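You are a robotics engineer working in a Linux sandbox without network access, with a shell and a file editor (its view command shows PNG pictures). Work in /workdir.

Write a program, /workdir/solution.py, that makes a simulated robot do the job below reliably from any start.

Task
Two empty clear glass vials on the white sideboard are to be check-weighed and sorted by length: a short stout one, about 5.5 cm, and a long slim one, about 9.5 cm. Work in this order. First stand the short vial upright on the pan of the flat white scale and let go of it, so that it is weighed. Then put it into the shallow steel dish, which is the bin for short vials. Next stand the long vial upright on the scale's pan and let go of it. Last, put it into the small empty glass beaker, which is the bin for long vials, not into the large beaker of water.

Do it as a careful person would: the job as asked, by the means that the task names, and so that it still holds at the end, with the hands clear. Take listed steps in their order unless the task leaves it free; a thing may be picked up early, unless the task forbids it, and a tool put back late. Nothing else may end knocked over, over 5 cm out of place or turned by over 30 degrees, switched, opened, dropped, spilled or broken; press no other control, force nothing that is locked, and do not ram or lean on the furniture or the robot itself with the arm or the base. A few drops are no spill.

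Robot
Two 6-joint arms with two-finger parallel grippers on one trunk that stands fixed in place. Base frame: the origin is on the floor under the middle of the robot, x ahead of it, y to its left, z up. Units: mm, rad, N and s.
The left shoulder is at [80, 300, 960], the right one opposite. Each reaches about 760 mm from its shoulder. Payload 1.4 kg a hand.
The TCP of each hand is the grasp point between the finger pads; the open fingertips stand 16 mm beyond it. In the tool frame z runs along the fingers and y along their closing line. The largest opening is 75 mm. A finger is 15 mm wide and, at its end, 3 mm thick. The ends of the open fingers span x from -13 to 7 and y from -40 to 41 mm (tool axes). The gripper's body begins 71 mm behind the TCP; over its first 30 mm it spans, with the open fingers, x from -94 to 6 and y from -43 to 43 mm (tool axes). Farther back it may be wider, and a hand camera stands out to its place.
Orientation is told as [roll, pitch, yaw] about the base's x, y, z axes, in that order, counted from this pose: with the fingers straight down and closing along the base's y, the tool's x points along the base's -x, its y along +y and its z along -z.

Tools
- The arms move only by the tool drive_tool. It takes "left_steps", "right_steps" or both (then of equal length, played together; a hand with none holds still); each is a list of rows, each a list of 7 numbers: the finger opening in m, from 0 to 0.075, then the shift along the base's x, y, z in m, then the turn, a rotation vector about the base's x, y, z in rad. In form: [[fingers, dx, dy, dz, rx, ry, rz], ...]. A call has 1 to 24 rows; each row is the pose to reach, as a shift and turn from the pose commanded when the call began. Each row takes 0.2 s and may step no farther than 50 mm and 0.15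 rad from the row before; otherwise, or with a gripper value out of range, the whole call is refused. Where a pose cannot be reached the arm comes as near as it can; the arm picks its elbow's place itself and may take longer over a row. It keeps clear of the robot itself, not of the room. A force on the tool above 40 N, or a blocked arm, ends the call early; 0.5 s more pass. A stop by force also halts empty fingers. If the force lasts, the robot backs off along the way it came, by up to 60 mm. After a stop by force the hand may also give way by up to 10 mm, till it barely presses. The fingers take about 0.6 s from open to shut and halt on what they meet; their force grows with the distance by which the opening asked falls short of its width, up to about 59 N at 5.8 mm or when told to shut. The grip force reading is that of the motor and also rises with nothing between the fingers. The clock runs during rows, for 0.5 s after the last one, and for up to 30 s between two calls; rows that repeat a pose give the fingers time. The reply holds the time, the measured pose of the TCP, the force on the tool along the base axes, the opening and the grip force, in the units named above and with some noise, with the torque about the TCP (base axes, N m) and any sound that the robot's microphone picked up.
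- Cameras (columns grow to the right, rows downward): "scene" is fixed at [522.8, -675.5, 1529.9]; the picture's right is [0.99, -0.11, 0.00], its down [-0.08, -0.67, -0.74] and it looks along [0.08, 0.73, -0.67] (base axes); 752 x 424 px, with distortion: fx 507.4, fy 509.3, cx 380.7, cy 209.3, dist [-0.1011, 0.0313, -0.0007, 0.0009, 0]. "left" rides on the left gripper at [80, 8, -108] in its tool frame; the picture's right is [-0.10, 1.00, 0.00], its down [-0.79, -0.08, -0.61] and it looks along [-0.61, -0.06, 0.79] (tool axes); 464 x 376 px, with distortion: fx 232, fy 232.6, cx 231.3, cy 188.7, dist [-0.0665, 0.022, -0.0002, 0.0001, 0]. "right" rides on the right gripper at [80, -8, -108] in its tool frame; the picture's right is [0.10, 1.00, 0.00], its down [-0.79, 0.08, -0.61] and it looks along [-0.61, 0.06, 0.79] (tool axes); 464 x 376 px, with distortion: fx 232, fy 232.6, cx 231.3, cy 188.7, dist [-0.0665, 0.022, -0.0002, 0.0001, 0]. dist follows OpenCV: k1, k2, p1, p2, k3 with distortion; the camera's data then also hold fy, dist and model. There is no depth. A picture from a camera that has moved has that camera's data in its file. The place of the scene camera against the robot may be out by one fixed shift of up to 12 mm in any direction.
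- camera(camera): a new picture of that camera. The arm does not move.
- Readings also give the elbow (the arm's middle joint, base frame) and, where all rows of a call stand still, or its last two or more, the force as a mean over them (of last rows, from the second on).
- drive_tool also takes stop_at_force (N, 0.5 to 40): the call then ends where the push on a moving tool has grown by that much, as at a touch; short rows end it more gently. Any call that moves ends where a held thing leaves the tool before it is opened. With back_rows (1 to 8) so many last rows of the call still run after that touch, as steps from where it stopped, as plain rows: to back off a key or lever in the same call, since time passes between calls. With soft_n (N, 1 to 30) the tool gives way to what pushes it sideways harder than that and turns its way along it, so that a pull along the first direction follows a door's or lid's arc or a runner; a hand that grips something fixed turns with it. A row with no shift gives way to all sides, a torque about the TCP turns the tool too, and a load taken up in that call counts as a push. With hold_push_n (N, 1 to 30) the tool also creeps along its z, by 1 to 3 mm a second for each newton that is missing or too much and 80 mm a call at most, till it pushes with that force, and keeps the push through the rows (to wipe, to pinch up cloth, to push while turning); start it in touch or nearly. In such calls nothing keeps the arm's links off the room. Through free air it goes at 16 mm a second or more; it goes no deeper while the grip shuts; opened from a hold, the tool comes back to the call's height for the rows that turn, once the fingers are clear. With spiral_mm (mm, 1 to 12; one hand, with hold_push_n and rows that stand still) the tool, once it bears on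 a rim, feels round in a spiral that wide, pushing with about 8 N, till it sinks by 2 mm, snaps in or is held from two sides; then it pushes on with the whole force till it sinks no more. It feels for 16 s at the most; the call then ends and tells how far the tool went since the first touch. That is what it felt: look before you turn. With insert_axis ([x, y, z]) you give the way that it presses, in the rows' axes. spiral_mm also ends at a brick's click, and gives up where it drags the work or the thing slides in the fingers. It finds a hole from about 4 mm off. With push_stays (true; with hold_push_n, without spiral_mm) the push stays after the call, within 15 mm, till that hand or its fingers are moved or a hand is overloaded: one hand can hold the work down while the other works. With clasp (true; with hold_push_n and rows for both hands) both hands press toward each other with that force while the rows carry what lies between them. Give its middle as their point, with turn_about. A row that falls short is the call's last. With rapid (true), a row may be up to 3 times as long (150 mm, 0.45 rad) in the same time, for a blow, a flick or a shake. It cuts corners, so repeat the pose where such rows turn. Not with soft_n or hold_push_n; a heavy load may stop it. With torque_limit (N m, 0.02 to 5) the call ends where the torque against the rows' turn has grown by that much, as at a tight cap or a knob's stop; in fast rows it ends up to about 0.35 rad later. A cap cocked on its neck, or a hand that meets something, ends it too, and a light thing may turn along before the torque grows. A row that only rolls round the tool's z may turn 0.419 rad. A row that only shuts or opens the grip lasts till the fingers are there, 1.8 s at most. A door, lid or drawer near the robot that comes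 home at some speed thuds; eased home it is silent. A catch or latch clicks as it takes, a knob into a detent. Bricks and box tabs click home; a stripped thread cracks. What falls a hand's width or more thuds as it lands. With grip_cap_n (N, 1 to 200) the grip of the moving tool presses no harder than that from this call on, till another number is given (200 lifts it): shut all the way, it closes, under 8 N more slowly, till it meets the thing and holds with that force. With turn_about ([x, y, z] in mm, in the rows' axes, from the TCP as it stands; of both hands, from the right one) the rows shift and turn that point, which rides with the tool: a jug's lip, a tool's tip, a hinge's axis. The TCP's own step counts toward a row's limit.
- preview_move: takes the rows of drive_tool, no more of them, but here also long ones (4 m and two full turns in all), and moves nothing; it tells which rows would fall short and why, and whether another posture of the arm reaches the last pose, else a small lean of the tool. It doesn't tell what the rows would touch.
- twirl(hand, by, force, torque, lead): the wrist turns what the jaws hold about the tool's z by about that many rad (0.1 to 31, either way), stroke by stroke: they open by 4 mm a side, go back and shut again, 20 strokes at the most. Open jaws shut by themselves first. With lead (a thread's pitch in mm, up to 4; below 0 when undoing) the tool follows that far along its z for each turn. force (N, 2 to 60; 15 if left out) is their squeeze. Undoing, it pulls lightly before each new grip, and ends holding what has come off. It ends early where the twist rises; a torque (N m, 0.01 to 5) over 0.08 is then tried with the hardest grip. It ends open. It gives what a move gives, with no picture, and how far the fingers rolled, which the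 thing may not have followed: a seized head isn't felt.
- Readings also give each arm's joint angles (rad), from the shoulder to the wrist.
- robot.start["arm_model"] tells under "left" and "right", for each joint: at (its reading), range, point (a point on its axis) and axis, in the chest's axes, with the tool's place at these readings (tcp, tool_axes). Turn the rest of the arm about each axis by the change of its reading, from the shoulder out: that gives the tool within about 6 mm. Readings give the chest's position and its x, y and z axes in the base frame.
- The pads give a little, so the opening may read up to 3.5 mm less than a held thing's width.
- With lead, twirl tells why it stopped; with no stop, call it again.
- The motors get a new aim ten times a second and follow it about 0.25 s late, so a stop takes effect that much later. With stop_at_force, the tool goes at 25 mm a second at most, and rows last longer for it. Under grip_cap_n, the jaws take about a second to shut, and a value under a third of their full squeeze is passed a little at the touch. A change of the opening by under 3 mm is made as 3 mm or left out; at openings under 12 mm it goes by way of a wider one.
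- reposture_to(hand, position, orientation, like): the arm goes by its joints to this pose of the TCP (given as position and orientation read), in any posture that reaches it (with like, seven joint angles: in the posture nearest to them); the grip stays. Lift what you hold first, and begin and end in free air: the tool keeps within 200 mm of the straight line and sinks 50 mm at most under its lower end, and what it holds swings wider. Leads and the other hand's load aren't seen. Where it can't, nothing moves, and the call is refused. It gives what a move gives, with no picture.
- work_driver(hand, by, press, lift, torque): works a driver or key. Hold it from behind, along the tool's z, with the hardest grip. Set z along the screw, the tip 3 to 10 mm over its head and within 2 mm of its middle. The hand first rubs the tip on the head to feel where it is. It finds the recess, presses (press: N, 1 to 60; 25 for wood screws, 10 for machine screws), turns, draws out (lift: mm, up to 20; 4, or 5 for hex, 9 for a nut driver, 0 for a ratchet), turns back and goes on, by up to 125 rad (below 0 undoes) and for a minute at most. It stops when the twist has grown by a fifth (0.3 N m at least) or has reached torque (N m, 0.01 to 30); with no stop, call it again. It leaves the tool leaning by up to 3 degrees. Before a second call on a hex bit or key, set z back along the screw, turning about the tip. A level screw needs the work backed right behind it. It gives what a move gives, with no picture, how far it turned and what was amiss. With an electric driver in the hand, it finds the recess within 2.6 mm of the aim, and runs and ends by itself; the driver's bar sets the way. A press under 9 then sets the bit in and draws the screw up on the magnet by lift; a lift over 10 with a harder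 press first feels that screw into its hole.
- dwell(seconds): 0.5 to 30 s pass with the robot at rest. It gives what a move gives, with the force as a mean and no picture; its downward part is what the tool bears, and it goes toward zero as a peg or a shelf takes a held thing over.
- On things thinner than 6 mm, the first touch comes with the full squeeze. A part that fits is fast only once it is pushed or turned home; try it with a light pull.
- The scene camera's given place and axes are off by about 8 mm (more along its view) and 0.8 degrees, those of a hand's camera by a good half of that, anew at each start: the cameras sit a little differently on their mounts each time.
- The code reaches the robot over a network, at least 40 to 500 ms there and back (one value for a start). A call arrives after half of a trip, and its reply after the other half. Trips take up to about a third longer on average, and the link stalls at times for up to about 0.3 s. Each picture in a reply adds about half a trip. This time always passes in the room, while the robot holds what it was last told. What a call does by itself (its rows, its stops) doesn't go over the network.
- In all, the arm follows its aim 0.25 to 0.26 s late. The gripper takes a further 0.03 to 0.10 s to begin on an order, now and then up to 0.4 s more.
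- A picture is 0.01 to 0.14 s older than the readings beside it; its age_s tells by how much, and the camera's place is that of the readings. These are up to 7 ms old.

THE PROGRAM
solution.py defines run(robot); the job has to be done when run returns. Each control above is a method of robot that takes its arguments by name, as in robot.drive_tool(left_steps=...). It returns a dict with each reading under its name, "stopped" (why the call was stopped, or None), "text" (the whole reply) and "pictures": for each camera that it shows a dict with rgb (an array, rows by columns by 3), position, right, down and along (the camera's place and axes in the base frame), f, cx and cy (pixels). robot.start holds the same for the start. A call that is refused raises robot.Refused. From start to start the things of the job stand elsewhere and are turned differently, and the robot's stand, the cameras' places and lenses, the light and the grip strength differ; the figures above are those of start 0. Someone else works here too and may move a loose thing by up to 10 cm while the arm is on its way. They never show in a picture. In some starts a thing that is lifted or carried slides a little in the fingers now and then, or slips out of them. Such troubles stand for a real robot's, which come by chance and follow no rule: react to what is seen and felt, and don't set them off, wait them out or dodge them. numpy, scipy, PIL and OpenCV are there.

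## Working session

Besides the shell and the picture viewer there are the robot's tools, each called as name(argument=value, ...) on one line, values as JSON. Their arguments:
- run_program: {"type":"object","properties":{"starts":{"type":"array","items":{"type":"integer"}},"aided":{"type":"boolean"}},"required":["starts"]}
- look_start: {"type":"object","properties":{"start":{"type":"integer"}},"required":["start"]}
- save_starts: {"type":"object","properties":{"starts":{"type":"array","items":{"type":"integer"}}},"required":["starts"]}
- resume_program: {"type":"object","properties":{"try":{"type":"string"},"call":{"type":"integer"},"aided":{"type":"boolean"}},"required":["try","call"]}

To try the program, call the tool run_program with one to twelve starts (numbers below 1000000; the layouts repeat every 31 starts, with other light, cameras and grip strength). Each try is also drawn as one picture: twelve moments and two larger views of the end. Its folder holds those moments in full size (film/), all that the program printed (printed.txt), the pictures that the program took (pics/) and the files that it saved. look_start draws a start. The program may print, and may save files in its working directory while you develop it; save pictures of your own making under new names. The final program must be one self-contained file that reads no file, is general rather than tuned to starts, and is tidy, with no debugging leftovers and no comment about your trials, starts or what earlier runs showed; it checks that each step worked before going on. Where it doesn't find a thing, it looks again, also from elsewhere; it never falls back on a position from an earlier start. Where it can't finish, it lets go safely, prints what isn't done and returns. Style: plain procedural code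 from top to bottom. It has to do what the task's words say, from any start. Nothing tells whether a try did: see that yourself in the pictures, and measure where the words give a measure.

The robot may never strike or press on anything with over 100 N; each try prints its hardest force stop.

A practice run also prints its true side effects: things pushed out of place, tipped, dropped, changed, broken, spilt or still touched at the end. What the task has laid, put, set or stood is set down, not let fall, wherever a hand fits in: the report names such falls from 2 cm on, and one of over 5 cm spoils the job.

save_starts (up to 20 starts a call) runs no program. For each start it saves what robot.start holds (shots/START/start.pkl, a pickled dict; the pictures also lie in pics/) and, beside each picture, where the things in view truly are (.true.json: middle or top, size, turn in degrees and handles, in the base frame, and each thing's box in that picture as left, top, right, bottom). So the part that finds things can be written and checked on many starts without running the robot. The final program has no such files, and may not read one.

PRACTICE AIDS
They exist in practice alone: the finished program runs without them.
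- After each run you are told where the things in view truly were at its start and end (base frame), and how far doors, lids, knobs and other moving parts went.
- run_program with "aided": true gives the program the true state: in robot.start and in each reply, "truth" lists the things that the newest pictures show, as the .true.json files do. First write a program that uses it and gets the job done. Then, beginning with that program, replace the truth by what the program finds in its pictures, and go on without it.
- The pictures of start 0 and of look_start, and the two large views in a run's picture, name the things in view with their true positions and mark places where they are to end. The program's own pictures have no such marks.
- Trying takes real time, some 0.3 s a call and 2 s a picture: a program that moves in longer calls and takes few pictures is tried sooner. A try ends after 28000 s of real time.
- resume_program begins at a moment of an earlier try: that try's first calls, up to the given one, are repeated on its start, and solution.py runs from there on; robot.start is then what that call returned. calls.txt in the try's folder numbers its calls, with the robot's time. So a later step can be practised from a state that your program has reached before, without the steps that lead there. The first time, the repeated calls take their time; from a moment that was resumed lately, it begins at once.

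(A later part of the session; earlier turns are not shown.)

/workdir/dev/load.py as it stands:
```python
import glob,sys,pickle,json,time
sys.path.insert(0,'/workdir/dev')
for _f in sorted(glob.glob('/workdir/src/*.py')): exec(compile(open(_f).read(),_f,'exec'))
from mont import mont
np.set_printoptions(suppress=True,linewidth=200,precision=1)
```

```bash
cd /workdir; cat src/30_find.py src/35_cal.py
```

```text
# ---------------------------------------------------------------- finding things by their outlines

def outline(rows, image, soft, calm=0.5, blunt=1.0, standing=False):
    """An outline whose inside is lower in one of a view's images by 'soft' or more, and whose outside is calm.

    A row holds a point, its outward normal and its weight.  'blunt' widens the tolerance.
    With 'standing', the outline follows the thing's foot where that is turned toward the camera.
    """
    rows = np.array(rows, np.float32)
    return SimpleNamespace(points=rows[:, :3], normals=rows[:, 3:6], weights=rows[:, 6] / rows[:, 6].sum(),
                           image=image, soft=soft, calm=calm, blunt=blunt, standing=standing)


def rectangle_rows(half_length, half_width, height, count, x=0.0):
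    shares = np.linspace(-0.8, 0.8, count)
    return [row for side in (-1, 1) for share in shares
            for row in ([x + side * half_length, share * half_width, height, side, 0, 0, 1],
                        [x + share * half_length, side * half_width, height, 0, side, 0, 1])]


def side_rows(radius, heights, weight=1.0):
    return [[0, side * radius, height, 0, side, 0, weight] for side in (-1, 1) for height in heights]


def end_rows(radius, height, shares, way, weight=1.0):
    """Points on the upper (way 1) or the lower (way -1) arc of a column's silhouette."""
    return [[way * radius * np.sqrt(1 - share ** 2), side * share * radius, height, 0.6 * way, 0, 0.8 * way, weight]
            for side in (-1, 1) for share in shares]


def column_rows(radius, bottom, top):
    return (side_rows(radius, np.linspace(bottom + 3, top - 3, 7))
            + end_rows(radius, top, (0.2, 0.6), 1) + end_rows(radius, bottom, (0.2, 0.6), -1))


def vial_rows(vial, radius):
    return (side_rows(radius, np.linspace(8, vial.shoulder - 2, 8), 1.25)
            + end_rows(radius, vial.shoulder + 1, (0.7, 0.88), 1, 1.5) + end_rows(radius, 1, (0.45,), -1, 0.5)
            + side_rows(5, vial.length - np.array([0, 3])) + end_rows(5, vial.length + 1, (0.4,), 1, 1.5))


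def looks(name, close=False):
    """How a thing looks: its cues, each a list of outlines of which the best counts.

    With them come the step of a search for it and the score from which a find is sure.  Heights count from
    what the thing stands on.  The outlines of round things are silhouettes, with x away from the camera.
    """
    if name in VIALS:
        # A square vial is wider when a corner faces the camera.  The room that it refracts makes it busy and warm.
        vial = VIALS[name]
        widths = vial.width * np.array([1.02, 1.2, 1.38] if close else [1.2])
        body = column_rows(0.55 * vial.width, 2, vial.length - 3)
        cues, step, sure = [[outline(vial_rows(vial, width / 2), "light", 0.06) for width in widths],
                            [outline(body, "plainness", 0.012, blunt=2.4)],
                            [outline(body, "greenness", 0.03, blunt=2.4)]], 4, 0.18
    elif name == "scale":
        turns = heading(np.arange(8) * np.pi / 4)
        button = np.c_[[-86, -55, 19.7] + 9.5 * turns, turns, np.ones(8)]
        cues, step, sure = [[outline(rectangle_rows(12, 30, 18.3, 3, -85), "redness", 0.06, 0.3, 1.5)],
                            [outline(button, "light", 0.6, 0.3, 1.5)]], 3, 0.4
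    else:
        shape, step, sure = {
            "dish": (outline(rectangle_rows(70, 50, DISH_RIM_Z - TABLE_Z, 6), "light", 0.15, 0.6, standing=True), 7, 0.3),
            "beaker": (outline(column_rows(BEAKER_RADIUS, 0, BEAKER_RIM_Z - TABLE_Z), "redness", 0.04, blunt=1.4), 5, 0.2),
            "large beaker": (outline(column_rows(40, 0, 80), "redness", 0.04, blunt=1.3), 7, 0.2),
            "bottle": (outline(column_rows(20, 109, 127), "light", 0.8, 0.3), 6, 0.2),
            "cleaner": (outline(rectangle_rows(64, 88, 120, 5), "redness", 0.12, 0.3, 1.3), 7, 0.2),
        }[name.replace("second ", "")]
        cues = [[shape]]
    return SimpleNamespace(cues=cues, step=step, sure=sure, round=name not in ("scale", "dish", "cleaner"))


def match(view, shape, feet, frames, reach):
    """For an outline stood at many places: how clearly it shows, and what share of it is in sight.

    'frames' holds its axes at each place, in rows, and 'reach' the tolerance there in pixels.
    """
    local = shape.points.copy()
    local[:, 0] *= np.sign((view.eye - feet.mean(0)) @ frames[0, 2] - local[:, 2])
    points, normals = feet[:, None] + local @ frames, shape.normals @ frames
    if shape.standing:
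        points[..., 2] = np.where(((points - view.eye) * normals).sum(-1) < 0, feet[:, 2:], points[..., 2])
    pixels = project(view, points)
    outward = project(view, points + normals) - pixels
    outward *= shape.blunt * reach[:, None, None] / np.maximum(np.linalg.norm(outward, axis=-1, keepdims=True), 1e-6)
    probes = [pixels + steps * outward for steps in (-0.7, 1.0, 2.6)]
    inside, outside, beyond = (sample(getattr(view, shape.image), probe) for probe in probes)
    seen = (sample(view.free, probes[0]) > 0.99) & (sample(view.free, probes[2]) > 0.99)
    clear = np.tanh((outside - inside) / shape.soft) - shape.calm * np.tanh(abs(beyond - outside) / shape.soft)
    return (clear * seen) @ shape.weights, seen @ shape.weights


def clarity(view, name, feet, step, yaw=0.0, up=UP):
    """How clearly a thing shows at each of many places a step apart, and what share of it is in sight."""
    thing, rays = looks(name, close=step <= 2), feet - view.eye
    side = np.cross(up, rays if thing.round else np.tile(heading(yaw), (len(feet), 1)))
    side /= np.linalg.norm(side, axis=1, keepdims=True)
    frames = np.float32(np.stack([np.cross(side, up), side, np.tile(up, (len(feet), 1))], 1))
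    reach = np.float32(np.maximum(1.3, view.picture["f"] * max(1.4, 0.7 * step) / np.linalg.norm(rays, axis=1)))
    return np.mean([np.max([match(view, shape, np.float32(feet), frames, reach) for shape in cue], 0)
                    for cue in thing.cues], 0)


def prism_of(job, name):
    return np.r_[job.things[name], SHAPES[name]]


def floor_at(job, points):
    """The height of what a vial would stand on at given places."""
    floors = np.full(np.shape(points)[:-1], TABLE_Z)
    for name, floor in (("scale", PAN_Z), ("dish", DISH_FLOOR_Z), ("beaker", BEAKER_FLOOR_Z)):
        if name in job.things:
            floors = np.where(outline_gap(points, prism_of(job, name)) < 0, floor, floors)
    return floors


def barred(job, name, feet):
    """Which places a thing cannot stand at, for the other things that are known."""
    taken = np.zeros(len(feet), bool)
    for other in job.things.keys() - {name} - (set() if name in VIALS else VIALS.keys()):
        gap = outline_gap(feet, prism_of(job, other))
        inside = gap < min(SHAPES[name][:2]) + SHAPES[name][2] - 10
        if name in VIALS and other == "dish":
            inside &= gap > -8
        elif name in VIALS and other == "scale":
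            inside &= (gap > -8) | ((feet - prism_of(job, other)[:3]) @ heading(job.things[other][2]) < -55)
        taken |= inside
    return taken


def search(job, views, name, xs, ys, yaws=(0.0,)):
    """Where on a grid the views agree best on an upright thing: its x, y and yaw, and how clear it is there."""
    feet = grid(xs, ys, [TABLE_Z])
    if name in VIALS:
        feet[:, 2] = floor_at(job, feet)
    taken, best = barred(job, name, feet), (None, -np.inf)
    for yaw in yaws:
        scores = np.array([clarity(view, name, feet, xs[1] - xs[0], yaw) for view in views])
        clear = scores[:, 0].reshape(-1, len(xs), len(ys))
        if len(views) > 1:
            clear = (clear + ndimage.maximum_filter(clear, (1, 3, 3))) / 2
        total = np.where(taken, -1, clear.sum(0).ravel() / (0.7 * scores[:, 1].sum(0) + 0.3 * len(views)))
        if total.max() > best[1]:
            best = (np.r_[feet[total.argmax(), :2], yaw], total.max())
    return best


def possible_yaws(name):
    return np.arange(0, 180, 9) * DEG if name == "dish" else (0.0,)


def find(job, views, name):
    """Seek a thing all over the sideboard.  Tells whether it was found."""
    thing = looks(name)
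    place, score = search(job, views, name, job.front + np.arange(0, TABLE_DEPTH - 15, thing.step),
                          spread(700, thing.step), possible_yaws(name))
    if score > thing.sure:
        job.things[name] = place
    return score > thing.sure


def relocate(job, views, name):
    """Seek a thing at and around its last place, as it may have been moved.  Tells whether it was found."""
    thing, last, finds = looks(name), job.things[name], []
    around, _ = search(job, views, name, last[0] + spread(125, thing.step), last[1] + spread(125, thing.step),
                       possible_yaws(name))
    for (x, y, yaw), doubt in ((last, 0), (around, 0.05)):
        place, score = search(job, views, name, x + spread(13.5, 1.5), y + spread(13.5, 1.5),
                              (0.0,) if thing.round else yaw + spread(8 * DEG, 2 * DEG))
        finds.append((score - doubt, place))
    score, place = max(finds, key=lambda found: found[0])
    if score > thing.sure:
        job.things[name] = place
    return score > thing.sure


def sight(job, view, name):
    """From a level look at a vial close by: how far it stands aside of its place, or None if it is not there."""
    foot = foot_of(job, name)
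    shifts = grid([0], spread(12, 0.75), spread(6, 1.5)) @ spin(bearing(view.eye, foot) * UP).T
    clear, seen = clarity(view, name, foot + shifts, 1)
    scores = clear / (0.7 * seen + 0.3) - 0.0003 * (shifts ** 2).sum(1)
    return shifts[scores.argmax()] * [1, 1, 0] if scores.max() > looks(name).sure else None


def foot_of(job, name):
    return np.r_[job.things[name][:2], floor_at(job, job.things[name])]


def tool_plane(pitch):
    """The directions ahead and up, in the axes of a tool that is raised by a pitch."""
    return np.array([upright_in_tool(pitch + np.pi / 2), upright_in_tool(pitch)])


def measure_lean(job, held, view):
    """From a view from the side: the pitch at which the held vial is upright, and how far ahead of the TCP it is.

    The vial's edges all run along its axis, so they add up best when the picture is averaged that way.
    """
    position, axes = true_pose(job, held.hand)
    heights = np.arange(held.foot @ upright_in_tool(held.pitch) + 1, -4)
    leans, aheads, strengths = spread(40 * DEG, DEG), spread(33, 0.6), []
    for lean in leans:
        plane = tool_plane(held.pitch + lean) @ axes.T
        pixels = project(view, position + grid(aheads, heights) @ plane).reshape(len(aheads), len(heights), 2)
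        light, free = sample(view.light, pixels), sample(view.free, pixels) > 0.99
        seen = free[2:] & free[:-2]
        edges = (np.tanh((light[2:] - light[:-2]) / 0.1) * seen).sum(1) ** 2 / (seen.sum(1) + 4)
        strengths.append(ndimage.uniform_filter1d(edges, 2 * int(VIALS[held.name].width) + 3))
    belief = (0.6 + 0.4 * np.exp(-(leans[:, None] / (8 * DEG)) ** 2)) * (abs(aheads[1:-1]) < 18)
    scores = np.array(strengths) * belief
    if scores.max() < 1:
        return held.pitch, held.foot @ tool_plane(held.pitch)[0]
    row, column = np.unravel_index(scores.argmax(), scores.shape)
    pitch = held.pitch + leans[row]
    ahead, up = tool_plane(pitch) @ axes.T
    choices = aheads[column + 1] + spread(9, 0.75)
    clear, _ = clarity(view, held.name, position + np.outer(choices, ahead) + heights[0] * up, 1, up=up)
    return pitch, choices[clear.argmax()]


def measure_grip(job, held, view):
    """From the hand's own view: how far below the TCP the held vial's foot is, along the vial's axis."""
    position, axes = true_pose(job, held.hand)
    up = upright_in_tool(held.pitch)
    drops = np.arange(-9, 30, 1.0)
    clear, _ = clarity(view, held.name, position + (held.foot - np.outer(drops, up)) @ axes.T, 1, up=axes @ up)
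    return drops[(clear + 0.03 * np.exp(-(drops / 4) ** 2)).argmax()] - held.foot @ up
# ---------------------------------------------------------------- calibration

def calibrate_mount(views):
    """How far the camera sits from its nominal place on the hand, from the tips of the wide open fingers."""
    light = np.max([view.light - np.percentile(view.light, 65) for view in views], 0)
    dark = cv2.morphologyEx((light < -0.55).astype(np.uint8), cv2.MORPH_OPEN, np.ones((2, 2)))
    _, parts = cv2.connectedComponents(dark)
    gripper = parts == np.bincount(parts[dark > 0]).argmax()
    view, tips = views[-1], []
    nominal = np.array([[4.6, -39.5, 12.9], [4.6, 40.9, 12.9]])
    for column, row in to_pixels(view, (nominal - view.lens_position) @ view.lens_axes).astype(int):
        rows, columns = np.nonzero(gripper[row - 24:row + 30, column - 30:column + 30])
        if not len(rows) or rows.min() == 0:
            return np.zeros(3)
        tips.append([column - 30 + columns[rows <= rows.min() + 4].mean(), row - 24 + rows.min()])
    fit = least_squares(
        lambda mount: (to_pixels(view, (nominal - view.lens_position - mount) @ view.lens_axes) - tips).ravel(),
        np.zeros(3))
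    return fit.x if abs(fit.fun).max() < 2.5 else np.zeros(3)


def rough_offsets(views):
    """The offsets of an arm's wrist joints and the x of the sideboard's front, from the top's two long edges."""
    wrists = grid(*[spread(9 * DEG, 1.2 * DEG)] * 3)
    fronts = np.arange(FRONT_NEAREST, FRONT_FARTHEST, 7.0)
    score = np.zeros((len(wrists), len(fronts))) - 0.004 * ((wrists / (6 * DEG)) ** 2).sum(1)[:, None]
    for view in views:
        base = placed(view, JOINT_SAG)
        probes = [placed(view, JOINT_SAG + DEG * joint) for joint in np.eye(6)[3:]]
        eyes = base.eye + wrists / DEG @ [probe.eye - base.eye for probe in probes]
        axes = spin(wrists / DEG @ [turn_between(base.axes, probe.axes) for probe in probes]) @ base.axes
        for image, depth, limit in ((3 * view.warmth, 0, 0.12), (view.light, TABLE_DEPTH, 0.2)):
            fall = np.clip(-7 * np.gradient(blur(image, 2.5), axis=0), -limit, limit) * (blur(view.free, 3) > 0.97)
            points = grid(fronts + depth, base.eye[1] + spread(400, 32), [TABLE_Z])
            rays = np.float32(points - eyes[:, None]) @ np.float32(axes)
            score += sample(fall, to_pixels(view, rays)).reshape(len(wrists), len(fronts), -1).mean(2)
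    best_wrist, best_front = np.unravel_index(score.argmax(), score.shape)
    return JOINT_SAG + np.r_[0, 0, 0, wrists[best_wrist]], fronts[best_front]


def find_edges(view, points, outward, tangents, channels, reach):
    """Seek steps up along 'outward' near model points: their pixels, normals and which ones were found."""
    pixels = project(view, points)
    along = project(view, points + tangents) - pixels
    normals = np.c_[-along[:, 1], along[:, 0]] / np.maximum(np.linalg.norm(along, axis=1), 1e-9)[:, None]
    normals *= np.sign(((project(view, points + outward) - pixels) * normals).sum(1))[:, None]
    offsets = spread(reach + 1, 0.25)
    probes = pixels[:, None] + normals[:, None] * offsets[:, None]
    values = np.where(channels[:, None], -3 * sample(view.warmth, probes), sample(view.light, probes))
    steps = (values[:, 8:] - values[:, :-8]) * (1 - 0.4 * (offsets[4:-4] / reach) ** 2)
    found = (sample(view.free, probes).min(1) > 0.99) & (steps.max(1) > 0.05)
    return pixels + normals * offsets[4:-4][steps.argmax(1), None], normals, found


def landmark_edges(front, scale):
    """Points on the top's long edges and round the scale's display and button, for find_edges."""
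    turn = np.arange(12) * np.pi / 6
    long, short = np.linspace(-26, 26, 8), np.linspace(-8, 8, 4)
    marks = np.vstack([grid([-97, -73], long, [0.3]), grid(short - 85, [-30, 30], [0.3]),
                       [-86, -55, 1.7] + 9.7 * heading(turn)])
    outward = heading(np.r_[[np.pi] * 8, [0] * 8, [-np.pi / 2, np.pi / 2] * 4, turn] + scale[2])
    edges = grid([front, front + TABLE_DEPTH], spread(480, 16), [TABLE_Z])
    at_front = edges[:, 0] == front
    points = np.vstack([edges, [scale[0], scale[1], PAN_Z] + marks @ spin(scale[2] * UP).T])
    outward = np.vstack([heading(np.where(at_front, 0, np.pi)), outward])
    return points, outward, np.cross(UP, outward), np.r_[at_front, np.zeros(len(marks), bool)]


def refine_offsets(job, views, scales):
    """Fit both arms' joint offsets, the sideboard's front and the scale's place to the edges in all views.

    For each view, 'scales' holds the place where the scale seems to stand in it.
    """
    def placed_by(values, view):
        return placed(view, values[4:].reshape(2, 6)[HANDS.index(view.arm.hand)] * DEG)

    def model(values):
        return landmark_edges(values[0], values[1:4] * [1, 1, DEG])

    def misfit(values):
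        points = model(values)[0]
        gaps = [((project(placed_by(values, view), points) - pixels) * normals).sum(1)[found]
                for view, (pixels, normals, found) in zip(views, edges)]
        gaps = np.concatenate(gaps) / softness
        return np.r_[0.5 * softness * np.sign(gaps) * np.sqrt(np.log1p(gaps ** 2)),
                     ((values[4:].reshape(2, 6) * DEG - JOINT_SAG) / JOINT_SCATTER).ravel()]

    values = np.r_[job.front, job.things["scale"] / [1, 1, DEG],
                   np.concatenate([job.arms[hand].offsets / DEG for hand in HANDS])]
    edges = [find_edges(view, *landmark_edges(job.front, scale), 5) for view, scale in zip(views, scales)]
    for softness, reach in ((6.0, 4), (1.6, 3), (1.2, 3), (1.2, 3)):
        values = least_squares(misfit, values, max_nfev=15).x
        edges = [find_edges(placed_by(values, view), *model(values), reach) for view in views]
    for hand, offsets in zip(HANDS, values[4:].reshape(2, 6)):
        job.arms[hand].offsets = offsets * DEG
    job.front, job.things["scale"] = values[0], values[1:4] * [1, 1, DEG]


def calibrate(job, views):
    """Calibrate both arms on the sideboard's edges and the scale.  Tells whether the scale was found."""
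    fronts = []
    for arm in job.arms.values():
        arm.offsets, front = rough_offsets([view for view in views if view.arm is arm])
        fronts.append(front)
    job.front = np.mean(fronts)
    views = [placed(view, view.arm.offsets) for view in views]
    finds = [search(job, [view], "scale", job.front + np.arange(100, 320, 3), spread(360, 3)) for view in views]
    sure = [place for place, score in finds if score > looks("scale").sure]
    if len(sure) < 2:
        return False
    scale = job.things["scale"] = np.median(sure, 0)
    refine_offsets(job, views, [place if np.linalg.norm(place - scale) < 30 else scale for place, _ in finds])
    return True
```

```bash
cd /workdir; cat src/40_plan.py
```

```text
# ---------------------------------------------------------------- planning

def prisms(job, skip=()):
    """What stands in the room, in rows of x, y, yaw, half length, half width, rounding, top, hollow."""
    rows = [[job.front + TABLE_DEPTH / 2, 0, 0, TABLE_DEPTH / 2, 2000, 0, TABLE_Z, 0],
            [job.front + TABLE_DEPTH + 505, 0, 0, 500, 2000, 0, 3000, 0]]
    for name in job.things:
        if name not in skip:
            rows.append([*prism_of(job, name), name == "dish"])
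            if name in VIALS:
                rows[-1][6] += foot_of(job, name)[2] - TABLE_Z
    return np.array(rows, float)


def outline_gap(points, prism):
    """Level distance from points to a prism's outline, below 0 inside."""
    x, y, yaw, half_length, half_width, rounding = prism[:6]
    dx, dy = points[..., 0] - x, points[..., 1] - y
    along = abs(dx * np.cos(yaw) + dy * np.sin(yaw)) - half_length
    across = abs(dy * np.cos(yaw) - dx * np.sin(yaw)) - half_width
    return (np.hypot(np.maximum(along, 0), np.maximum(across, 0))
            + np.minimum(np.maximum(along, across), 0) - rounding)


def clearance(positions, axes, spheres, room):
    """The least distance from spheres that ride on the tool to the room, for each pose."""
    points = np.float32(positions[..., None, :] + spheres[..., :3] @ np.swapaxes(axes, -1, -2))
    least = np.inf
    for prism in np.float32(room):
        level, above = outline_gap(points, prism), points[..., 2] - prism[6]
        if prism[7]:
            level = abs(level + 1.5) - 1.5
        gap = np.hypot(np.maximum(level, 0), np.maximum(above, 0)) + np.minimum(np.maximum(level, above), 0)
        least = np.minimum(least, (gap - spheres[..., 3]).min(-1))
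    return least


def hand_spheres(hand, opening):
    """The fingers, the gripper's body and the camera as spheres (x, y, z, radius) in the tool's axes."""
    finger = np.array([[0, 2, 9, 7], [-5, 4, -12, 12], [-10, 6, -35, 17], [-15, 8, -58, 21]]) + [0, opening / 2, 0, 0]
    body = [[-20, -20, -88, 28], [-20, 20, -88, 28], [-43, 0, -130, 36], [-43, 0, -175, 44]]
    camera = [[88, 8 * SIDE[hand], -118, 18], [55, 6 * SIDE[hand], -120, 10], [20, 3 * SIDE[hand], -120, 12]]
    return np.vstack([finger, finger * [1, -1, 1, 1], body, camera])


def upright_in_tool(pitch):
    return np.stack([-np.sin(pitch), np.zeros(np.shape(pitch)), -np.cos(pitch)], -1)


def vial_spheres(held):
    heights = np.linspace(8, VIALS[held.name].length - 8, 5)
    return np.c_[held.foot + heights[:, None] * upright_in_tool(held.pitch), np.full(5, 14.0)]


def strain(gap, reach):
    """A cost that grows as a pose runs short of room or of reach; over IMPOSSIBLE where it has none."""
    return ((np.maximum(20 - gap, 0) / 5) ** 2 + (np.maximum(22 - reach, 0) / 8) ** 2
            + IMPOSSIBLE * (np.maximum(3 - gap, 0) + np.maximum(2 - reach, 0)))


def other_hand(job, hand):
    """A prism round the other hand."""
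    position, axes = true_pose(job, OTHER[hand])
    yaw = np.arctan2(axes[1, 1], axes[0, 1]) - np.pi / 2
    return [*(position - 130 * heading(yaw))[:2], yaw, 100, 0, 55, position[2] + 250, 0]


def pose_strain(job, hand, positions, axes, opening, skip=()):
    gap = clearance(positions, axes, hand_spheres(hand, opening), prisms(job, skip))
    return strain(gap, solve(job, hand, positions, axes)[1])


def pulled_in(job, hand, position, axes, margin=10):
    """The pose, drawn toward the shoulder until it is well in reach."""
    inward = -heading(bearing(arm_foot(hand), position))
    for _ in range(40):
        if solve(job, hand, position, axes)[1] > margin:
            break
        position = position + 4 * inward
    return position, axes


def moving_spheres(job, hand):
    arm = job.arms[hand]
    spheres = hand_spheres(hand, arm.held.width if arm.held else arm.opening)
    return np.vstack([spheres, vial_spheres(arm.held)]) if arm.held else spheres


def lost_hold(job, hand):
    """Whether a vial that the hand should hold has left its fingers."""
    held = job.arms[hand].held
    return bool(held) and job.reading[hand + "_grip_width"] < VIALS[held.name].width - 5


def travel(job, hand, goal, step=40.0):
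    """Go to a pose by the lowest way that leaves room, then tell whether the tool got there."""
    start, spheres = true_pose(job, hand), moving_spheres(job, hand)
    room = np.vstack([prisms(job), other_hand(job, hand)])
    lowest, routes = min(start[0][2], goal[0][2]), []
    for level in np.arange(lowest, max(lowest + 1, 1080), 20):
        for back in (0, 40):
            vias = [pulled_in(job, hand, np.r_[position[:2], max(level, position[2])]
                              - back * heading(bearing(arm_foot(hand), position)), axes)
                    for position, axes in (start, goal)]
            routes.append([via for via, end in zip(vias, (start, goal))
                           if np.linalg.norm(via[0] - end[0]) > 8] + [goal])

    def cost(route):
        positions, axes = between([start] + route, 10)
        reach = solve(job, hand, positions, axes)[1]
        gap = clearance(positions, axes, spheres, room)
        return (np.maximum(24 - gap, 0) ** 2 / 20 + 20 * np.maximum(3 - reach, 0) + 1).sum()

    for _ in range(3):
        if move(job, hand, min(routes, key=cost), step) or lost_hold(job, hand):
            break
        start = true_pose(job, hand)
    return np.linalg.norm(true_pose(job, hand)[0] - goal[0]) < 25 and not lost_hold(job, hand)


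def viewpoint(job, hand, point, yaw, distance, slope):
    """A free pose, near the wished one, whose camera looks down on a point from below the fingertips."""
    options = grid(distance + np.arange(0, 141, 20), slope + spread(12 * DEG, 4 * DEG),
                   yaw + spread(40 * DEG, 8 * DEG), np.array([17, 22, 27]) * DEG)
    far, down, facing, below = options.T
    axes = tool_axes(CAMERA_LEVEL - down + below, facing)
    eyes = point + far[:, None] * (np.sin(down)[:, None] * UP - np.cos(down)[:, None] * heading(facing))
    positions = eyes - axes @ [80, 8 * SIDE[hand], -108]
    gaps = clearance(positions, axes, moving_spheres(job, hand), np.vstack([prisms(job), other_hand(job, hand)]))
    cost = strain(gaps - 10, solve(job, hand, positions, axes)[1])
    cost += (((options - [distance, slope, yaw, 22 * DEG]) / [50, 8 * DEG, 15 * DEG, 6 * DEG]) ** 2).sum(1)
    return positions[cost.argmin()], axes[cost.argmin()]


def raised_pose(hand, inward, radius, height, pitch):
    """A pose high up in front of the shoulder, swung toward the other arm by an angle."""
    yaw = -SIDE[hand] * inward
    return arm_foot(hand) + radius * heading(yaw) + height * UP, tool_axes(pitch, yaw)


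def stances(job, hand, target, name):
    """Ways to stand a hand by a vial's foot at a target, in rows of x, y, z, lean, yaw, opening and cost."""
    x, y, yaw = job.things[target]
    offsets, slack, leans, drops, openings = np.zeros((1, 2)), 1, [0], [0], [52, WIDE_OPEN]
    if target == "scale":
        centre, offsets, slack = np.r_[x, y, PAN_Z] + PAN_AHEAD * heading(yaw), grid(spread(36, 18), spread(40, 20)), 22
        leans = np.array([0, -0.25, -0.5]) * VIALS[name].tipping
    elif target == "dish":
        centre, offsets, slack = np.r_[x, y, DISH_FLOOR_Z], grid(spread(36, 18), spread(16, 16)), 18
        leans = np.array([0, -5, -10]) * DEG
    elif target == "beaker":
        centre, leans, drops, openings = np.r_[x, y, BEAKER_FLOOR_Z], np.arange(-8, 17, 4) * DEG, range(0, 16, 3), [34]
    else:
        centre = foot_of(job, name)
    rows = []
    for spot, lean, drop, veer, opening in grid(range(len(offsets)), leans, drops, spread(40 * DEG, 10 * DEG), openings):
        offset = offsets[int(spot)]
        foot = centre + offset[0] * heading(yaw) + offset[1] * heading(yaw + np.pi / 2) + drop * UP
        facing = bearing(arm_foot(hand), foot) + veer
        if target == "beaker":
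            foot = foot + (30 - drop / 2) * np.tan(lean) * heading(facing)
        cost = (offset @ offset / slack ** 2 + (lean / ((2 if target == "scale" else 5) * DEG)) ** 2 + (drop / 5) ** 2
                + (veer / (25 * DEG)) ** 2 + (opening < WIDE_OPEN) * (1 if target == name else -0.5))
        rows.append([*foot, lean, facing, opening, cost])
    return np.array(rows)


def stance_pose(stance, pitch, foot_in_tool):
    axes = tool_axes(pitch + stance[..., 3], stance[..., 4])
    return stance[..., :3] - (axes @ foot_in_tool[..., None])[..., 0], axes


def way_up(stance):
    """The direction of a vial's axis in a stance."""
    return np.cos(stance[..., 3:4]) * UP - np.sin(stance[..., 3:4]) * heading(stance[..., 4])


def way_back(stance):
    """From a vial to where the open hand stands clear of it and sees it between the fingers."""
    return -STAND_OFF * heading(stance[..., 4]) + LIFT * UP


def way_out(stance, target):
    """From a stance to where the vial hangs clear above its target."""
    rise = LIFT + (BEAKER_RIM_Z - stance[..., 2:3] if target == "beaker" else 0)
    return rise * way_up(stance)


def stance_costs(job, hand, target, name, pitches, feet_in_tool):
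    """The stances at a target, and what each costs for each of the ways to hold the vial."""
    table = stances(job, hand, target, name)
    costs = np.zeros((len(table), len(pitches)))
    for opening in np.unique(table[:, 5]):
        rows = table[:, 5] == opening
        stance = table[rows, None]
        position, axes = stance_pose(stance, pitches, feet_in_tool)
        shifts, skip = [0, way_out(stance, target)], [name, "beaker"]
        if target != "beaker":
            shifts, skip = shifts + [way_back(stance) / 2, way_back(stance)], [name]
        costs[rows] = stance[..., 6] + np.max(
            [pose_strain(job, hand, position + shift, axes, opening, skip) for shift in shifts], 0)
        if target == "beaker":
            costs[rows] += IMPOSSIBLE * np.maximum(BEAKER_RIM_Z + 9.5 - position[..., 2], 0)
    return table, costs


def holds(name):
    """The ways to hold a vial: the tool's pitches, the vial's foot in the tool's axes and how ill each is liked."""
    grips = VIALS[name].grips
    pitches, heights = grid(np.arange(38, 71, 4) * DEG, grips).T
    liking = ((pitches / DEG - 44) / 14) ** 2 + (heights - grips[0]) / 4
    return pitches, -heights[:, None] * upright_in_tool(pitches), liking


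def onward_costs(job, name, target):
    """A function that tells, for stances at a target, how hard it is to go on from there to the vial's bin."""
    if target != "scale":
        return lambda table: np.zeros(len(table))
    pitches, feet, _ = holds(name)
    costs = {}
    for hand in HANDS:
        table, taking = stance_costs(job, hand, target, name, pitches, feet)
        total = (taking + stance_costs(job, hand, dict(STEPS)[name], name, pitches, feet)[1].min(0)).min(1)
        for stance, cost in zip(table, total):
            costs[tuple(stance[:2])] = min(cost, costs.get(tuple(stance[:2]), np.inf))
    spots, values = np.array(list(costs)), np.array(list(costs.values()))
    return lambda table: values[np.linalg.norm(table[:, None, :2] - spots, axis=2).argmin(1)]


def plan_transfer(job, name, target, hands, onward):
    """The hand, stance, pitch and grip height that best suit both taking a vial and its target."""
    pitches, feet, liking = holds(name)
    plans = []
    for hand in hands:
        table, taking = stance_costs(job, hand, name, name, pitches, feet)
        there, setting = stance_costs(job, hand, target, name, pitches, feet)
        total = taking.min(0) + (setting + onward(there)[:, None]).min(0) + liking
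        best = total.argmin()
        plans.append(SimpleNamespace(cost=total[best], name=name, hand=hand, pitch=pitches[best], foot=feet[best],
                                     stance=table[taking[:, best].argmin()]))
    return min(plans, key=lambda plan: plan.cost)


def plan_setting(job, held, target, onward):
    """The best stance at a target for a vial as it sits in the fingers, and its cost."""
    table, costs = stance_costs(job, held.hand, target, held.name, np.array([held.pitch]), held.foot[None])
    best = (costs[:, 0] + np.minimum(onward(table), 30)).argmin()
    return table[best], costs[best, 0]
```

```bash
cd /workdir; cat src/50_job.py; cat dev/rec.py dev/rep.py
```

```text
# ---------------------------------------------------------------- looking round

def park(job, hand):
    goal = raised_pose(hand, -10 * DEG, 340, 1020, 23 * DEG)
    if np.linalg.norm(true_pose(job, hand)[0] - goal[0]) > 25:
        travel(job, hand, goal)


def survey(job, hand, turn=0):
    """Views of the sideboard from high up, the first one with the fingers wide open."""
    views = []
    for opening, inward, radius, height, pitch in ((WIDE_OPEN, 4, 370, 1090, 23), (3, 30, 370, 1090, 23),
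                                                   (3, 16, 420, 1040, 12)):
        job.arms[hand].opening = opening
        travel(job, hand, raised_pose(hand, (inward + turn) * DEG, radius, height, pitch * DEG))
        views.append(look(job, hand))
    park(job, hand)
    return views


def take_stock(job):
    """Calibrate the arms and find the things on the sideboard.  Gives the names of those that are missing."""
    first = {hand: make_view(job, hand, job.robot.start["pictures"][hand]) for hand in HANDS}
    for hand in HANDS:
        move(job, hand, [(true_pose(job, hand)[0] + [-20, 0, 70], tool_axes(0.1, 0.0))], 40)
        park(job, hand)
    views = []
    for turn in (0, 9, -9):
        for hand in HANDS:
            views += survey(job, hand, turn)
            job.arms[hand].mount = calibrate_mount([first[hand], views[-3]])
        job.things = {}
        if calibrate(job, views):
            views = [placed(view, view.arm.offsets) for view in views]
            for name in list(SHAPES)[1:]:
                find(job, views, name)
        missing = {name for step in STEPS for name in step} - job.things.keys()
        if not missing:
            break
    return missing


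def look_down_on(job, hand, name, yaw):
    """A view of a thing from close by and above, taken along a yaw."""
    x, y, turn = job.things[name]
    if name in VIALS:
        point, distance = foot_of(job, name) + VIALS[name].length / 2 * UP, 220
    else:
        point, distance = np.r_[x, y, (TABLE_Z + SHAPES[name][3]) / 2] - 50 * (name == "scale") * heading(turn), 240
    travel(job, hand, viewpoint(job, hand, point, yaw, distance, 42 * DEG))
    return look(job, hand)


def spot(job, hand, name):
    """Fix a thing's place from close by; if it is gone, look from elsewhere.  Tells whether it was found."""
    for attempt, veer in enumerate(np.array([0, 20, -20, 0, 20]) * DEG):
        last = job.things[name]
        if relocate(job, [look_down_on(job, hand, name, bearing(arm_foot(hand), last) + veer)], name):
            if np.linalg.norm((job.things[name] - last)[:2]) < 20:
                return True
        elif attempt % 2:
            park(job, hand)
            views = [view for each in HANDS if not job.arms[each].held for view in survey(job, each, 4 * attempt)]
            find(job, views, name)
    return False


# ---------------------------------------------------------------- taking a vial

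def back_off(job, hand, stance):
    """Open the fingers, first only a little, then take the hand up and back."""
    arm = job.arms[hand]
    arm.held = None
    set_fingers(job, hand, min(stance[5], max(job.reading[hand + "_grip_width"], 20) + 10))
    arm.opening = stance[5]
    position, axes = true_pose(job, hand)
    rise = (LIFT if stance[5] > 40 else 42) * UP
    move(job, hand, [(position + rise, axes), (position + rise - STAND_OFF * heading(stance[4]), axes)], 15)


def take(job, plan):
    """Close the fingers round a vial and lift it.  Gives how it is held, or None if that did not work."""
    hand, name, stance, arm = plan.hand, plan.name, plan.stance, job.arms[plan.hand]
    arm.opening = stance[5]
    position, axes = stance_pose(stance, plan.pitch, plan.foot)
    if not travel(job, hand, (position + way_back(stance), axes), 30):
        return None
    for between_fingers in (False, True):
        if between_fingers:
            move(job, hand, [(position, axes)], 15)
            settle(job, hand, position)
        aside = sight(job, look(job, hand), name)
        if aside is None:
            if between_fingers:
                back_off(job, hand, stance)
            return None
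        position, job.things[name] = position + aside, job.things[name] + aside
    if np.linalg.norm(settle(job, hand, position, 2.0)) > 9:
        back_off(job, hand, stance)
        return None
    foot = foot_of(job, name)
    width = set_fingers(job, hand, 0, 3, grip_cap_n=GRIP_FORCE)
    if job.reading["stopped"] or not VIALS[name].width - 1.6 < width < 1.5 * VIALS[name].width:
        back_off(job, hand, stance)
        return None
    position, axes = true_pose(job, hand)
    arm.held = SimpleNamespace(name=name, hand=hand, width=width, pitch=np.arctan2(-axes[2, 0], -axes[2, 2]),
                               foot=(foot - position) @ axes * [1, 0, 1])
    del job.things[name]
    move(job, hand, [(position + LIFT * UP, axes)], 12)
    return arm.held


# ---------------------------------------------------------------- setting a vial down

def held_foot(job, held):
    position, axes = true_pose(job, held.hand)
    return position + axes @ held.foot


def update_grip(job, held):
    """Measure how far the vial has slid down in the fingers."""
    up = upright_in_tool(held.pitch)
    held.foot = held.foot - (measure_grip(job, held, look(job, held.hand)) + held.foot @ up) * up


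def update_lean(job, held, view, with_place):
    """Measure from the side how the vial has turned in the fingers, and if asked for, where it is."""
    ahead, height = tool_plane(held.pitch) @ held.foot
    held.pitch, seen_ahead = measure_lean(job, held, view)
    held.foot = np.array([seen_ahead if with_place else ahead, height]) @ tool_plane(held.pitch)


def target_moved(job, hand, view, target, facing):
    """Check a target's place in a view from the side, which also fixes how far off it is along a facing."""
    last = job.things[target]
    found = relocate(job, [view], target)
    shift = (job.things[target] - last) * [1, 1, 0]
    across = heading(bearing(view.eye, last) + np.pi / 2)
    if found and np.linalg.norm(shift) < 25 and abs(shift @ across) < 14:
        job.things[target] = last + (shift @ across) / (heading(facing) @ across) * heading(facing)
        return False
    spot(job, hand, target)
    return True


def hover(job, held, target, onward):
    """Bring the vial above its target while the other hand watches from the side.  Gives the stance there."""
    hand, watcher = held.hand, OTHER[held.hand]
    job.arms[watcher].opening = 3
    for _ in range(5):
        stance, cost = plan_setting(job, held, target, onward)
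        if cost > IMPOSSIBLE and target != "scale":
            return None
        position, axes = stance_pose(stance, held.pitch, held.foot)
        if not travel(job, hand, (position + way_out(stance, target), axes), 20):
            return None
        point = (held_foot(job, held) + stance[:3]) / 2 + 15 * UP
        travel(job, watcher, viewpoint(job, watcher, point, stance[4] + SIDE[hand] * 80 * DEG, 220, 24 * DEG))
        beside = look(job, watcher)
        if lost_hold(job, hand):
            return None
        pitch, foot, last = held.pitch, held.foot, job.things[target]
        update_grip(job, held)
        update_lean(job, held, beside, target == "beaker")
        if target != "scale" and target_moved(job, watcher, beside, target, stance[4]):
            park(job, watcher)
        elif abs(held.pitch - pitch) < 0.35 * VIALS[held.name].tipping and abs((held.foot - foot) @ tool_plane(pitch)[1]) < 8:
            return stance + np.r_[(job.things[target] - last)[:2], np.zeros(5)]
    return None


def feel_down(job, hand, position, axes):
    """Lower the tool to a pose and on in small steps, until the vial bears on what is under it."""
    move(job, hand, [(position + 8 * UP, axes)], 10)
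    heights = [true_pose(job, hand)[0][2]]
    while len(heights) < 18 and not lost_hold(job, hand):
        nudge(job, hand, -3 * UP)
        heights.append(true_pose(job, hand)[0][2])
        steps = 2 if heights[-1] < position[2] + 4 else 4
        if len(heights) > steps and heights[-1 - steps] - heights[-1] < 0.8 * steps and pressing(job, hand) > 2 * steps:
            return True
    return False


def lower_into_beaker(job, hand, stance, position, axes):
    """Take the vial's foot through the beaker's mouth and on down.  Tells whether nothing was in its way."""
    at_rim = position + (BEAKER_RIM_Z - stance[2]) / way_up(stance)[2] * way_up(stance)
    for goal in (at_rim + 9 * way_up(stance), at_rim - 16 * way_up(stance), position + 4 * UP):
        move(job, hand, [(goal, axes)], 10)
        if lost_hold(job, hand) or settle(job, hand, goal)[2] < -7:
            return False
    settle(job, hand, position)
    return True


def set_down(job, held, target, onward):
    """Set the held vial down at a target and let go of it.  Tells whether that was done."""
    hand = held.hand
    for attempts_left in (2, 1, 0):
        stance = hover(job, held, target, onward)
        if stance is None:
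            return False
        position, axes = stance_pose(stance, held.pitch, held.foot)
        if target == "beaker":
            down = lower_into_beaker(job, hand, stance, position, axes)
        else:
            down = feel_down(job, hand, position, axes)
        if lost_hold(job, hand):
            return False
        if down and target == "scale" and attempts_left:
            lean = measure_lean(job, held, look(job, OTHER[hand]))[0] - held.pitch
            down = abs(stance[3] - lean) < 0.6 * VIALS[held.name].tipping
        if down:
            job.things[held.name] = held_foot(job, held) * [1, 1, 0]
            back_off(job, hand, stance)
            return True
        move(job, hand, [(position + way_out(stance, target), axes)], 12)
    return False


def let_go(job, held):
    """Open the hand where it is, and note where the vial has to be sought."""
    job.things[held.name] = held_foot(job, held) * [1, 1, 0]
    axes = true_pose(job, held.hand)[1]
    back_off(job, held.hand, np.r_[np.zeros(4), np.arctan2(-axes[0, 1], axes[1, 1]), 40])


# ---------------------------------------------------------------- the job

def is_at(job, hand, name, target):
    """Look whether a vial stands on the scale, or is in its bin."""
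    if target == "scale":
        job.robot.dwell(seconds=1.5)
        return sight(job, look(job, hand), name) is not None
    view = look_down_on(job, hand, target, bearing(arm_foot(hand), job.things[target]))
    return relocate(job, [view], target)


def transfer(job, name, target):
    """Take a vial to a target and check that it is there; try again where that fails."""
    onward = onward_costs(job, name, target)
    for _ in range(6):
        hand = plan_transfer(job, name, target, HANDS, onward).hand
        park(job, OTHER[hand])
        job.arms[hand].opening = 3
        if not spot(job, hand, target) or not spot(job, hand, name):
            return False
        plan = plan_transfer(job, name, target, [hand], onward)
        held = take(job, plan) if plan.cost < IMPOSSIBLE else None
        if not held:
            continue
        if not lost_hold(job, hand):
            update_grip(job, held)
            if set_down(job, held, target, onward):
                if is_at(job, hand, name, target):
                    return True
                continue
        if lost_hold(job, hand) or not set_down(job, held, "scale", onward):
            let_go(job, held)
    return False


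def run(robot):
    job = SimpleNamespace(robot=robot, reading=robot.start, arms={}, things={}, front=FRONT_NEAREST)
    for hand in HANDS:
        job.arms[hand] = SimpleNamespace(hand=hand, first_joints=read_joints(job, hand), offsets=JOINT_SAG,
                                         mount=np.zeros(3), aim=read_pose(job, hand), way=np.zeros(6),
                                         opening=WIDE_OPEN, held=None)
    missing = take_stock(job)
    steps = list(STEPS)
    while steps and not missing and transfer(job, *steps[0]):
        steps.pop(0)
    for hand in HANDS:
        park(job, hand)
    if missing:
        print("Not found:", ", ".join(sorted(missing)))
    for name, target in steps:
        print(f"Not done: {name} to the {target}")
    if not steps:
        print("Done: both vials are weighed and sorted.")
import pickle as _pk, sys as _sys, time as _time, traceback as _tb
_run = run
_LOG = []
def _snap(j): return _pk.loads(_pk.dumps({k: v for k, v in vars(j).items() if k in ('arms', 'things', 'front')})) if j else None
class _Rec:
    def __init__(s, robot):
        s.r = robot; s.start = robot.start; s.Refused = robot.Refused; s.job = None
    def __getattr__(s, name):
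        def call(**kw):
            f = _sys._getframe(1); st = []
            while f and f.f_code.co_name != 'run':
                if 'job' in f.f_locals: s.job = f.f_locals['job']
                if f.f_code.co_name != '_w': st.append('%s:%d' % (f.f_code.co_name, f.f_lineno))
                f = f.f_back
            out = getattr(s.r, name)(**kw)
            _LOG.append(dict(name=name, kw=kw, out=dict(out), stack=st[::-1], job=_snap(s.job)))
            return out
        return call
def _fmt(x):
    if isinstance(x, (np.ndarray, float, np.floating)): return str(np.round(np.float64(x), 2 if np.size(x) == 1 else 1))
    if isinstance(x, tuple): return '(' + ' '.join(_fmt(y) for y in x) + ')'
    if isinstance(x, SimpleNamespace): return '{' + ' '.join('%s=%s' % (k, _fmt(v)) for k, v in vars(x).items() if k in ('cost', 'hand', 'pitch', 'foot', 'width', 'stance')) + '}'
    return str(x)
def _wrap(n):
    fn = globals()[n]
    def _w(job, *a, **k):
        t = _time.process_time(); r = fn(job, *a, **k)
        _LOG.append(dict(name='note', fn=n, args=[x for x in a if isinstance(x, str)], result=_pk.loads(_pk.dumps(r)), job=_snap(job), caller=_sys._getframe(1).f_code.co_name,
                         text='%s %s -> %s %s' % (n, ' '.join(x for x in a if isinstance(x, str)), _fmt(r), '' if _time.process_time() - t < 2 else '%.0fs' % (_time.process_time() - t))))
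        return r
    globals()[n] = _w
for _n in 'calibrate search find relocate spot sight take plan_transfer plan_setting measure_lean measure_grip update_lean update_grip pressing target_moved hover feel_down lower_into_beaker settle set_down let_go is_at transfer travel'.split() + globals().get('_EXTRA', []):
    if _n in globals(): _wrap(_n)
def run(robot):
    np.set_printoptions(suppress=True, linewidth=200)
    try: _run(_Rec(robot))
    finally: _pk.dump(dict(start=dict(robot.start), log=_LOG), open('log.pkl', 'wb'))
# usage: rep.py LEVEL rundirs : judge aided runs from the logged truth. LEVEL 0 one line, 1 key events, 2 all notes
import pickle,sys,re,numpy as np
exec(open('/workdir/dev/load.py').read())
TN={'short vial':'short glass vial','long vial':'slim glass vial','dish':'steel dish','beaker':'small beaker','scale':'kitchen scale'}
lvl=int(sys.argv[1])
for d in sys.argv[2:]:
    P=pickle.load(open(d+'/log.pkl','rb')); T={t['name']:t for t in P['start'].get('truth') or []}; T0=dict(T); k=0; reading=P['start']; ev=[]; flags=[]; holdref=None
    C=lambda n:np.array(T[TN[n]]['centre'],float) if TN[n] in T else np.full(3,np.nan)
    tilt=lambda n:T[TN[n]]['tilt'] if TN[n] in T else -1
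    footz=lambda n:T[TN[n]]['foot_top_z'][0] if TN[n] in T else -1
    for e in P['log']:
        if e['name']!='note':
            k+=1; o=e['out']; prev=dict(T); T.update({t['name']:t for t in o.get('truth') or []}); [T0.setdefault(n,t) for n,t in T.items()]
            if e['name']!='camera': reading=o
            where='/'.join(s.split(':')[0] for s in e['stack'][1:-1])
            if o.get('stopped') or re.search('out of reach|microphone|thud|clink',o['text']):
                m=re.search(r'[^\n]*(out of reach|microphone|thud|clink)[^\n]*',o['text']); ev.append((1,'%d ! %s %s %s'%(k,where,(o.get('stopped') or '')[:60],m[0][:130] if m else '')))
                flags.append('stop' if o.get('stopped') else 'reach' if 'reach' in m[0] else 'sound')
            held=[a.held for a in e['job']['arms'].values() if a.held] if e['job'] else []
            for n,t in TN.items():
                if t in prev and not(held and held[0].name==n):
                    s=np.array(T[t]['centre'])-prev[t]['centre']
                    if np.linalg.norm(s)>(3 if n in VIALS else 1.5) or abs(T[t]['tilt']-prev[t]['tilt'])>3: ev.append((1,'%d   %s shifts %s tilt %d->%d in %s'%(k,n,s,prev[t]['tilt'],T[t]['tilt'],where)))
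                    if n not in VIALS and np.linalg.norm(s)>2: flags.append(n+'%d'%np.linalg.norm(s))
            if 'back_off' in where and e['stack'][-2].startswith('set_fingers') and 'set_down' in where and last_held:
                n=last_held.name; p=prev.get(TN[n]); 
                if p: ev.append((1,'%d release %s foot %.0f->%.0f tilt %d->%d'%(k,n,p['foot_top_z'][0],footz(n),p['tilt'],tilt(n)))); flags.append('r%d/%d'%(p['foot_top_z'][0]-footz(n),p['tilt']))
            if held: last_held=held[0]
            continue
        fn=e['fn']; j=e['job']; x=''; L=2
        if fn in('search','travel','settle','pressing','measure_grip') : L=3 if not(fn=='travel' and not e['result']) else 1
        if fn in('find','relocate','spot','sight') and e['args'][-1] in TN and e['args'][-1] in j['things']:
            n=e['args'][-1]; x='err %s'%(j['things'][n][:2]-C(n)[:2])
            if n=='dish' and TN[n] in T: x+=' %.0f°'%((j['things'][n][2]/DEG-T[TN[n]]['yaw']+90)%180-90)
            if np.linalg.norm(j['things'][n][:2]-C(n)[:2])>9: L=1
        if fn=='search': last=e['result'][1]; 
        if fn in('find','relocate'): x+=' score %.2f'%last
        if fn in('take','update_lean','update_grip','hover','feel_down','lower_into_beaker'):
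            for a in j['arms'].values():
                if a.held and TN[a.held.name] in T:
                    h=a.held; p,R=true_pose(SimpleNamespace(reading=reading,arms=j['arms']),h.hand); up=R@upright_in_tool(h.pitch); F=spin(np.arctan2(-R[0,1],R[1,1])*UP)
                    x='err(ahead,side,up) %s tilt est %.0f true %d foot %.0f'%((p+R@h.foot+up*VIALS[h.name].length/2-C(h.name))@F,np.arccos(up[2])/DEG,tilt(h.name),footz(h.name))
                    er=(p+R@h.foot+up*VIALS[h.name].length/2-C(h.name))@F
                    if abs(er).max()>9 or abs(np.arccos(up[2])/DEG-tilt(h.name))>5: L=1
                    if fn=='lower_into_beaker': L=1
                    if fn=='lower_into_beaker': x+=' vial-beaker %s'%((C(h.name)-C('beaker'))@F)[:2]
        if fn in('find','relocate','spot','sight','take','hover','feel_down','lower_into_beaker','set_down','is_at','transfer','calibrate') and (e['result'] is None or (isinstance(e['result'],(bool,np.bool_)) and not e['result'])): L=1; flags.append('NO:'+fn)
        if fn in('target_moved',) and e['result']: L=1; flags.append('YES:'+fn)
        if fn=='let_go': L=1; flags.append('let_go')
        ev.append((L,'%d %s %s'%(k,e['text'],x)))
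    ok=''
    if T:
        s=(C('short vial')-C('dish'))@spin(T[TN['dish']]['yaw']*DEG*UP); b=C('long vial')-C('beaker')
        ok='OK' if abs(s[0])<68 and abs(s[1])<48 and footz('short vial')<808 and np.hypot(*b[:2])<24 and footz('long vial')<808 and tilt('beaker')<5 and tilt('long vial')<40 else 'FAIL'
        ok+=' t%d/%d'%(tilt('short vial'),tilt('long vial'))
    print('==',d.split('/')[-1],ok,k,'calls',*flags)
    for L,t in ev:
        if L<=lvl: print('  ',t)
```

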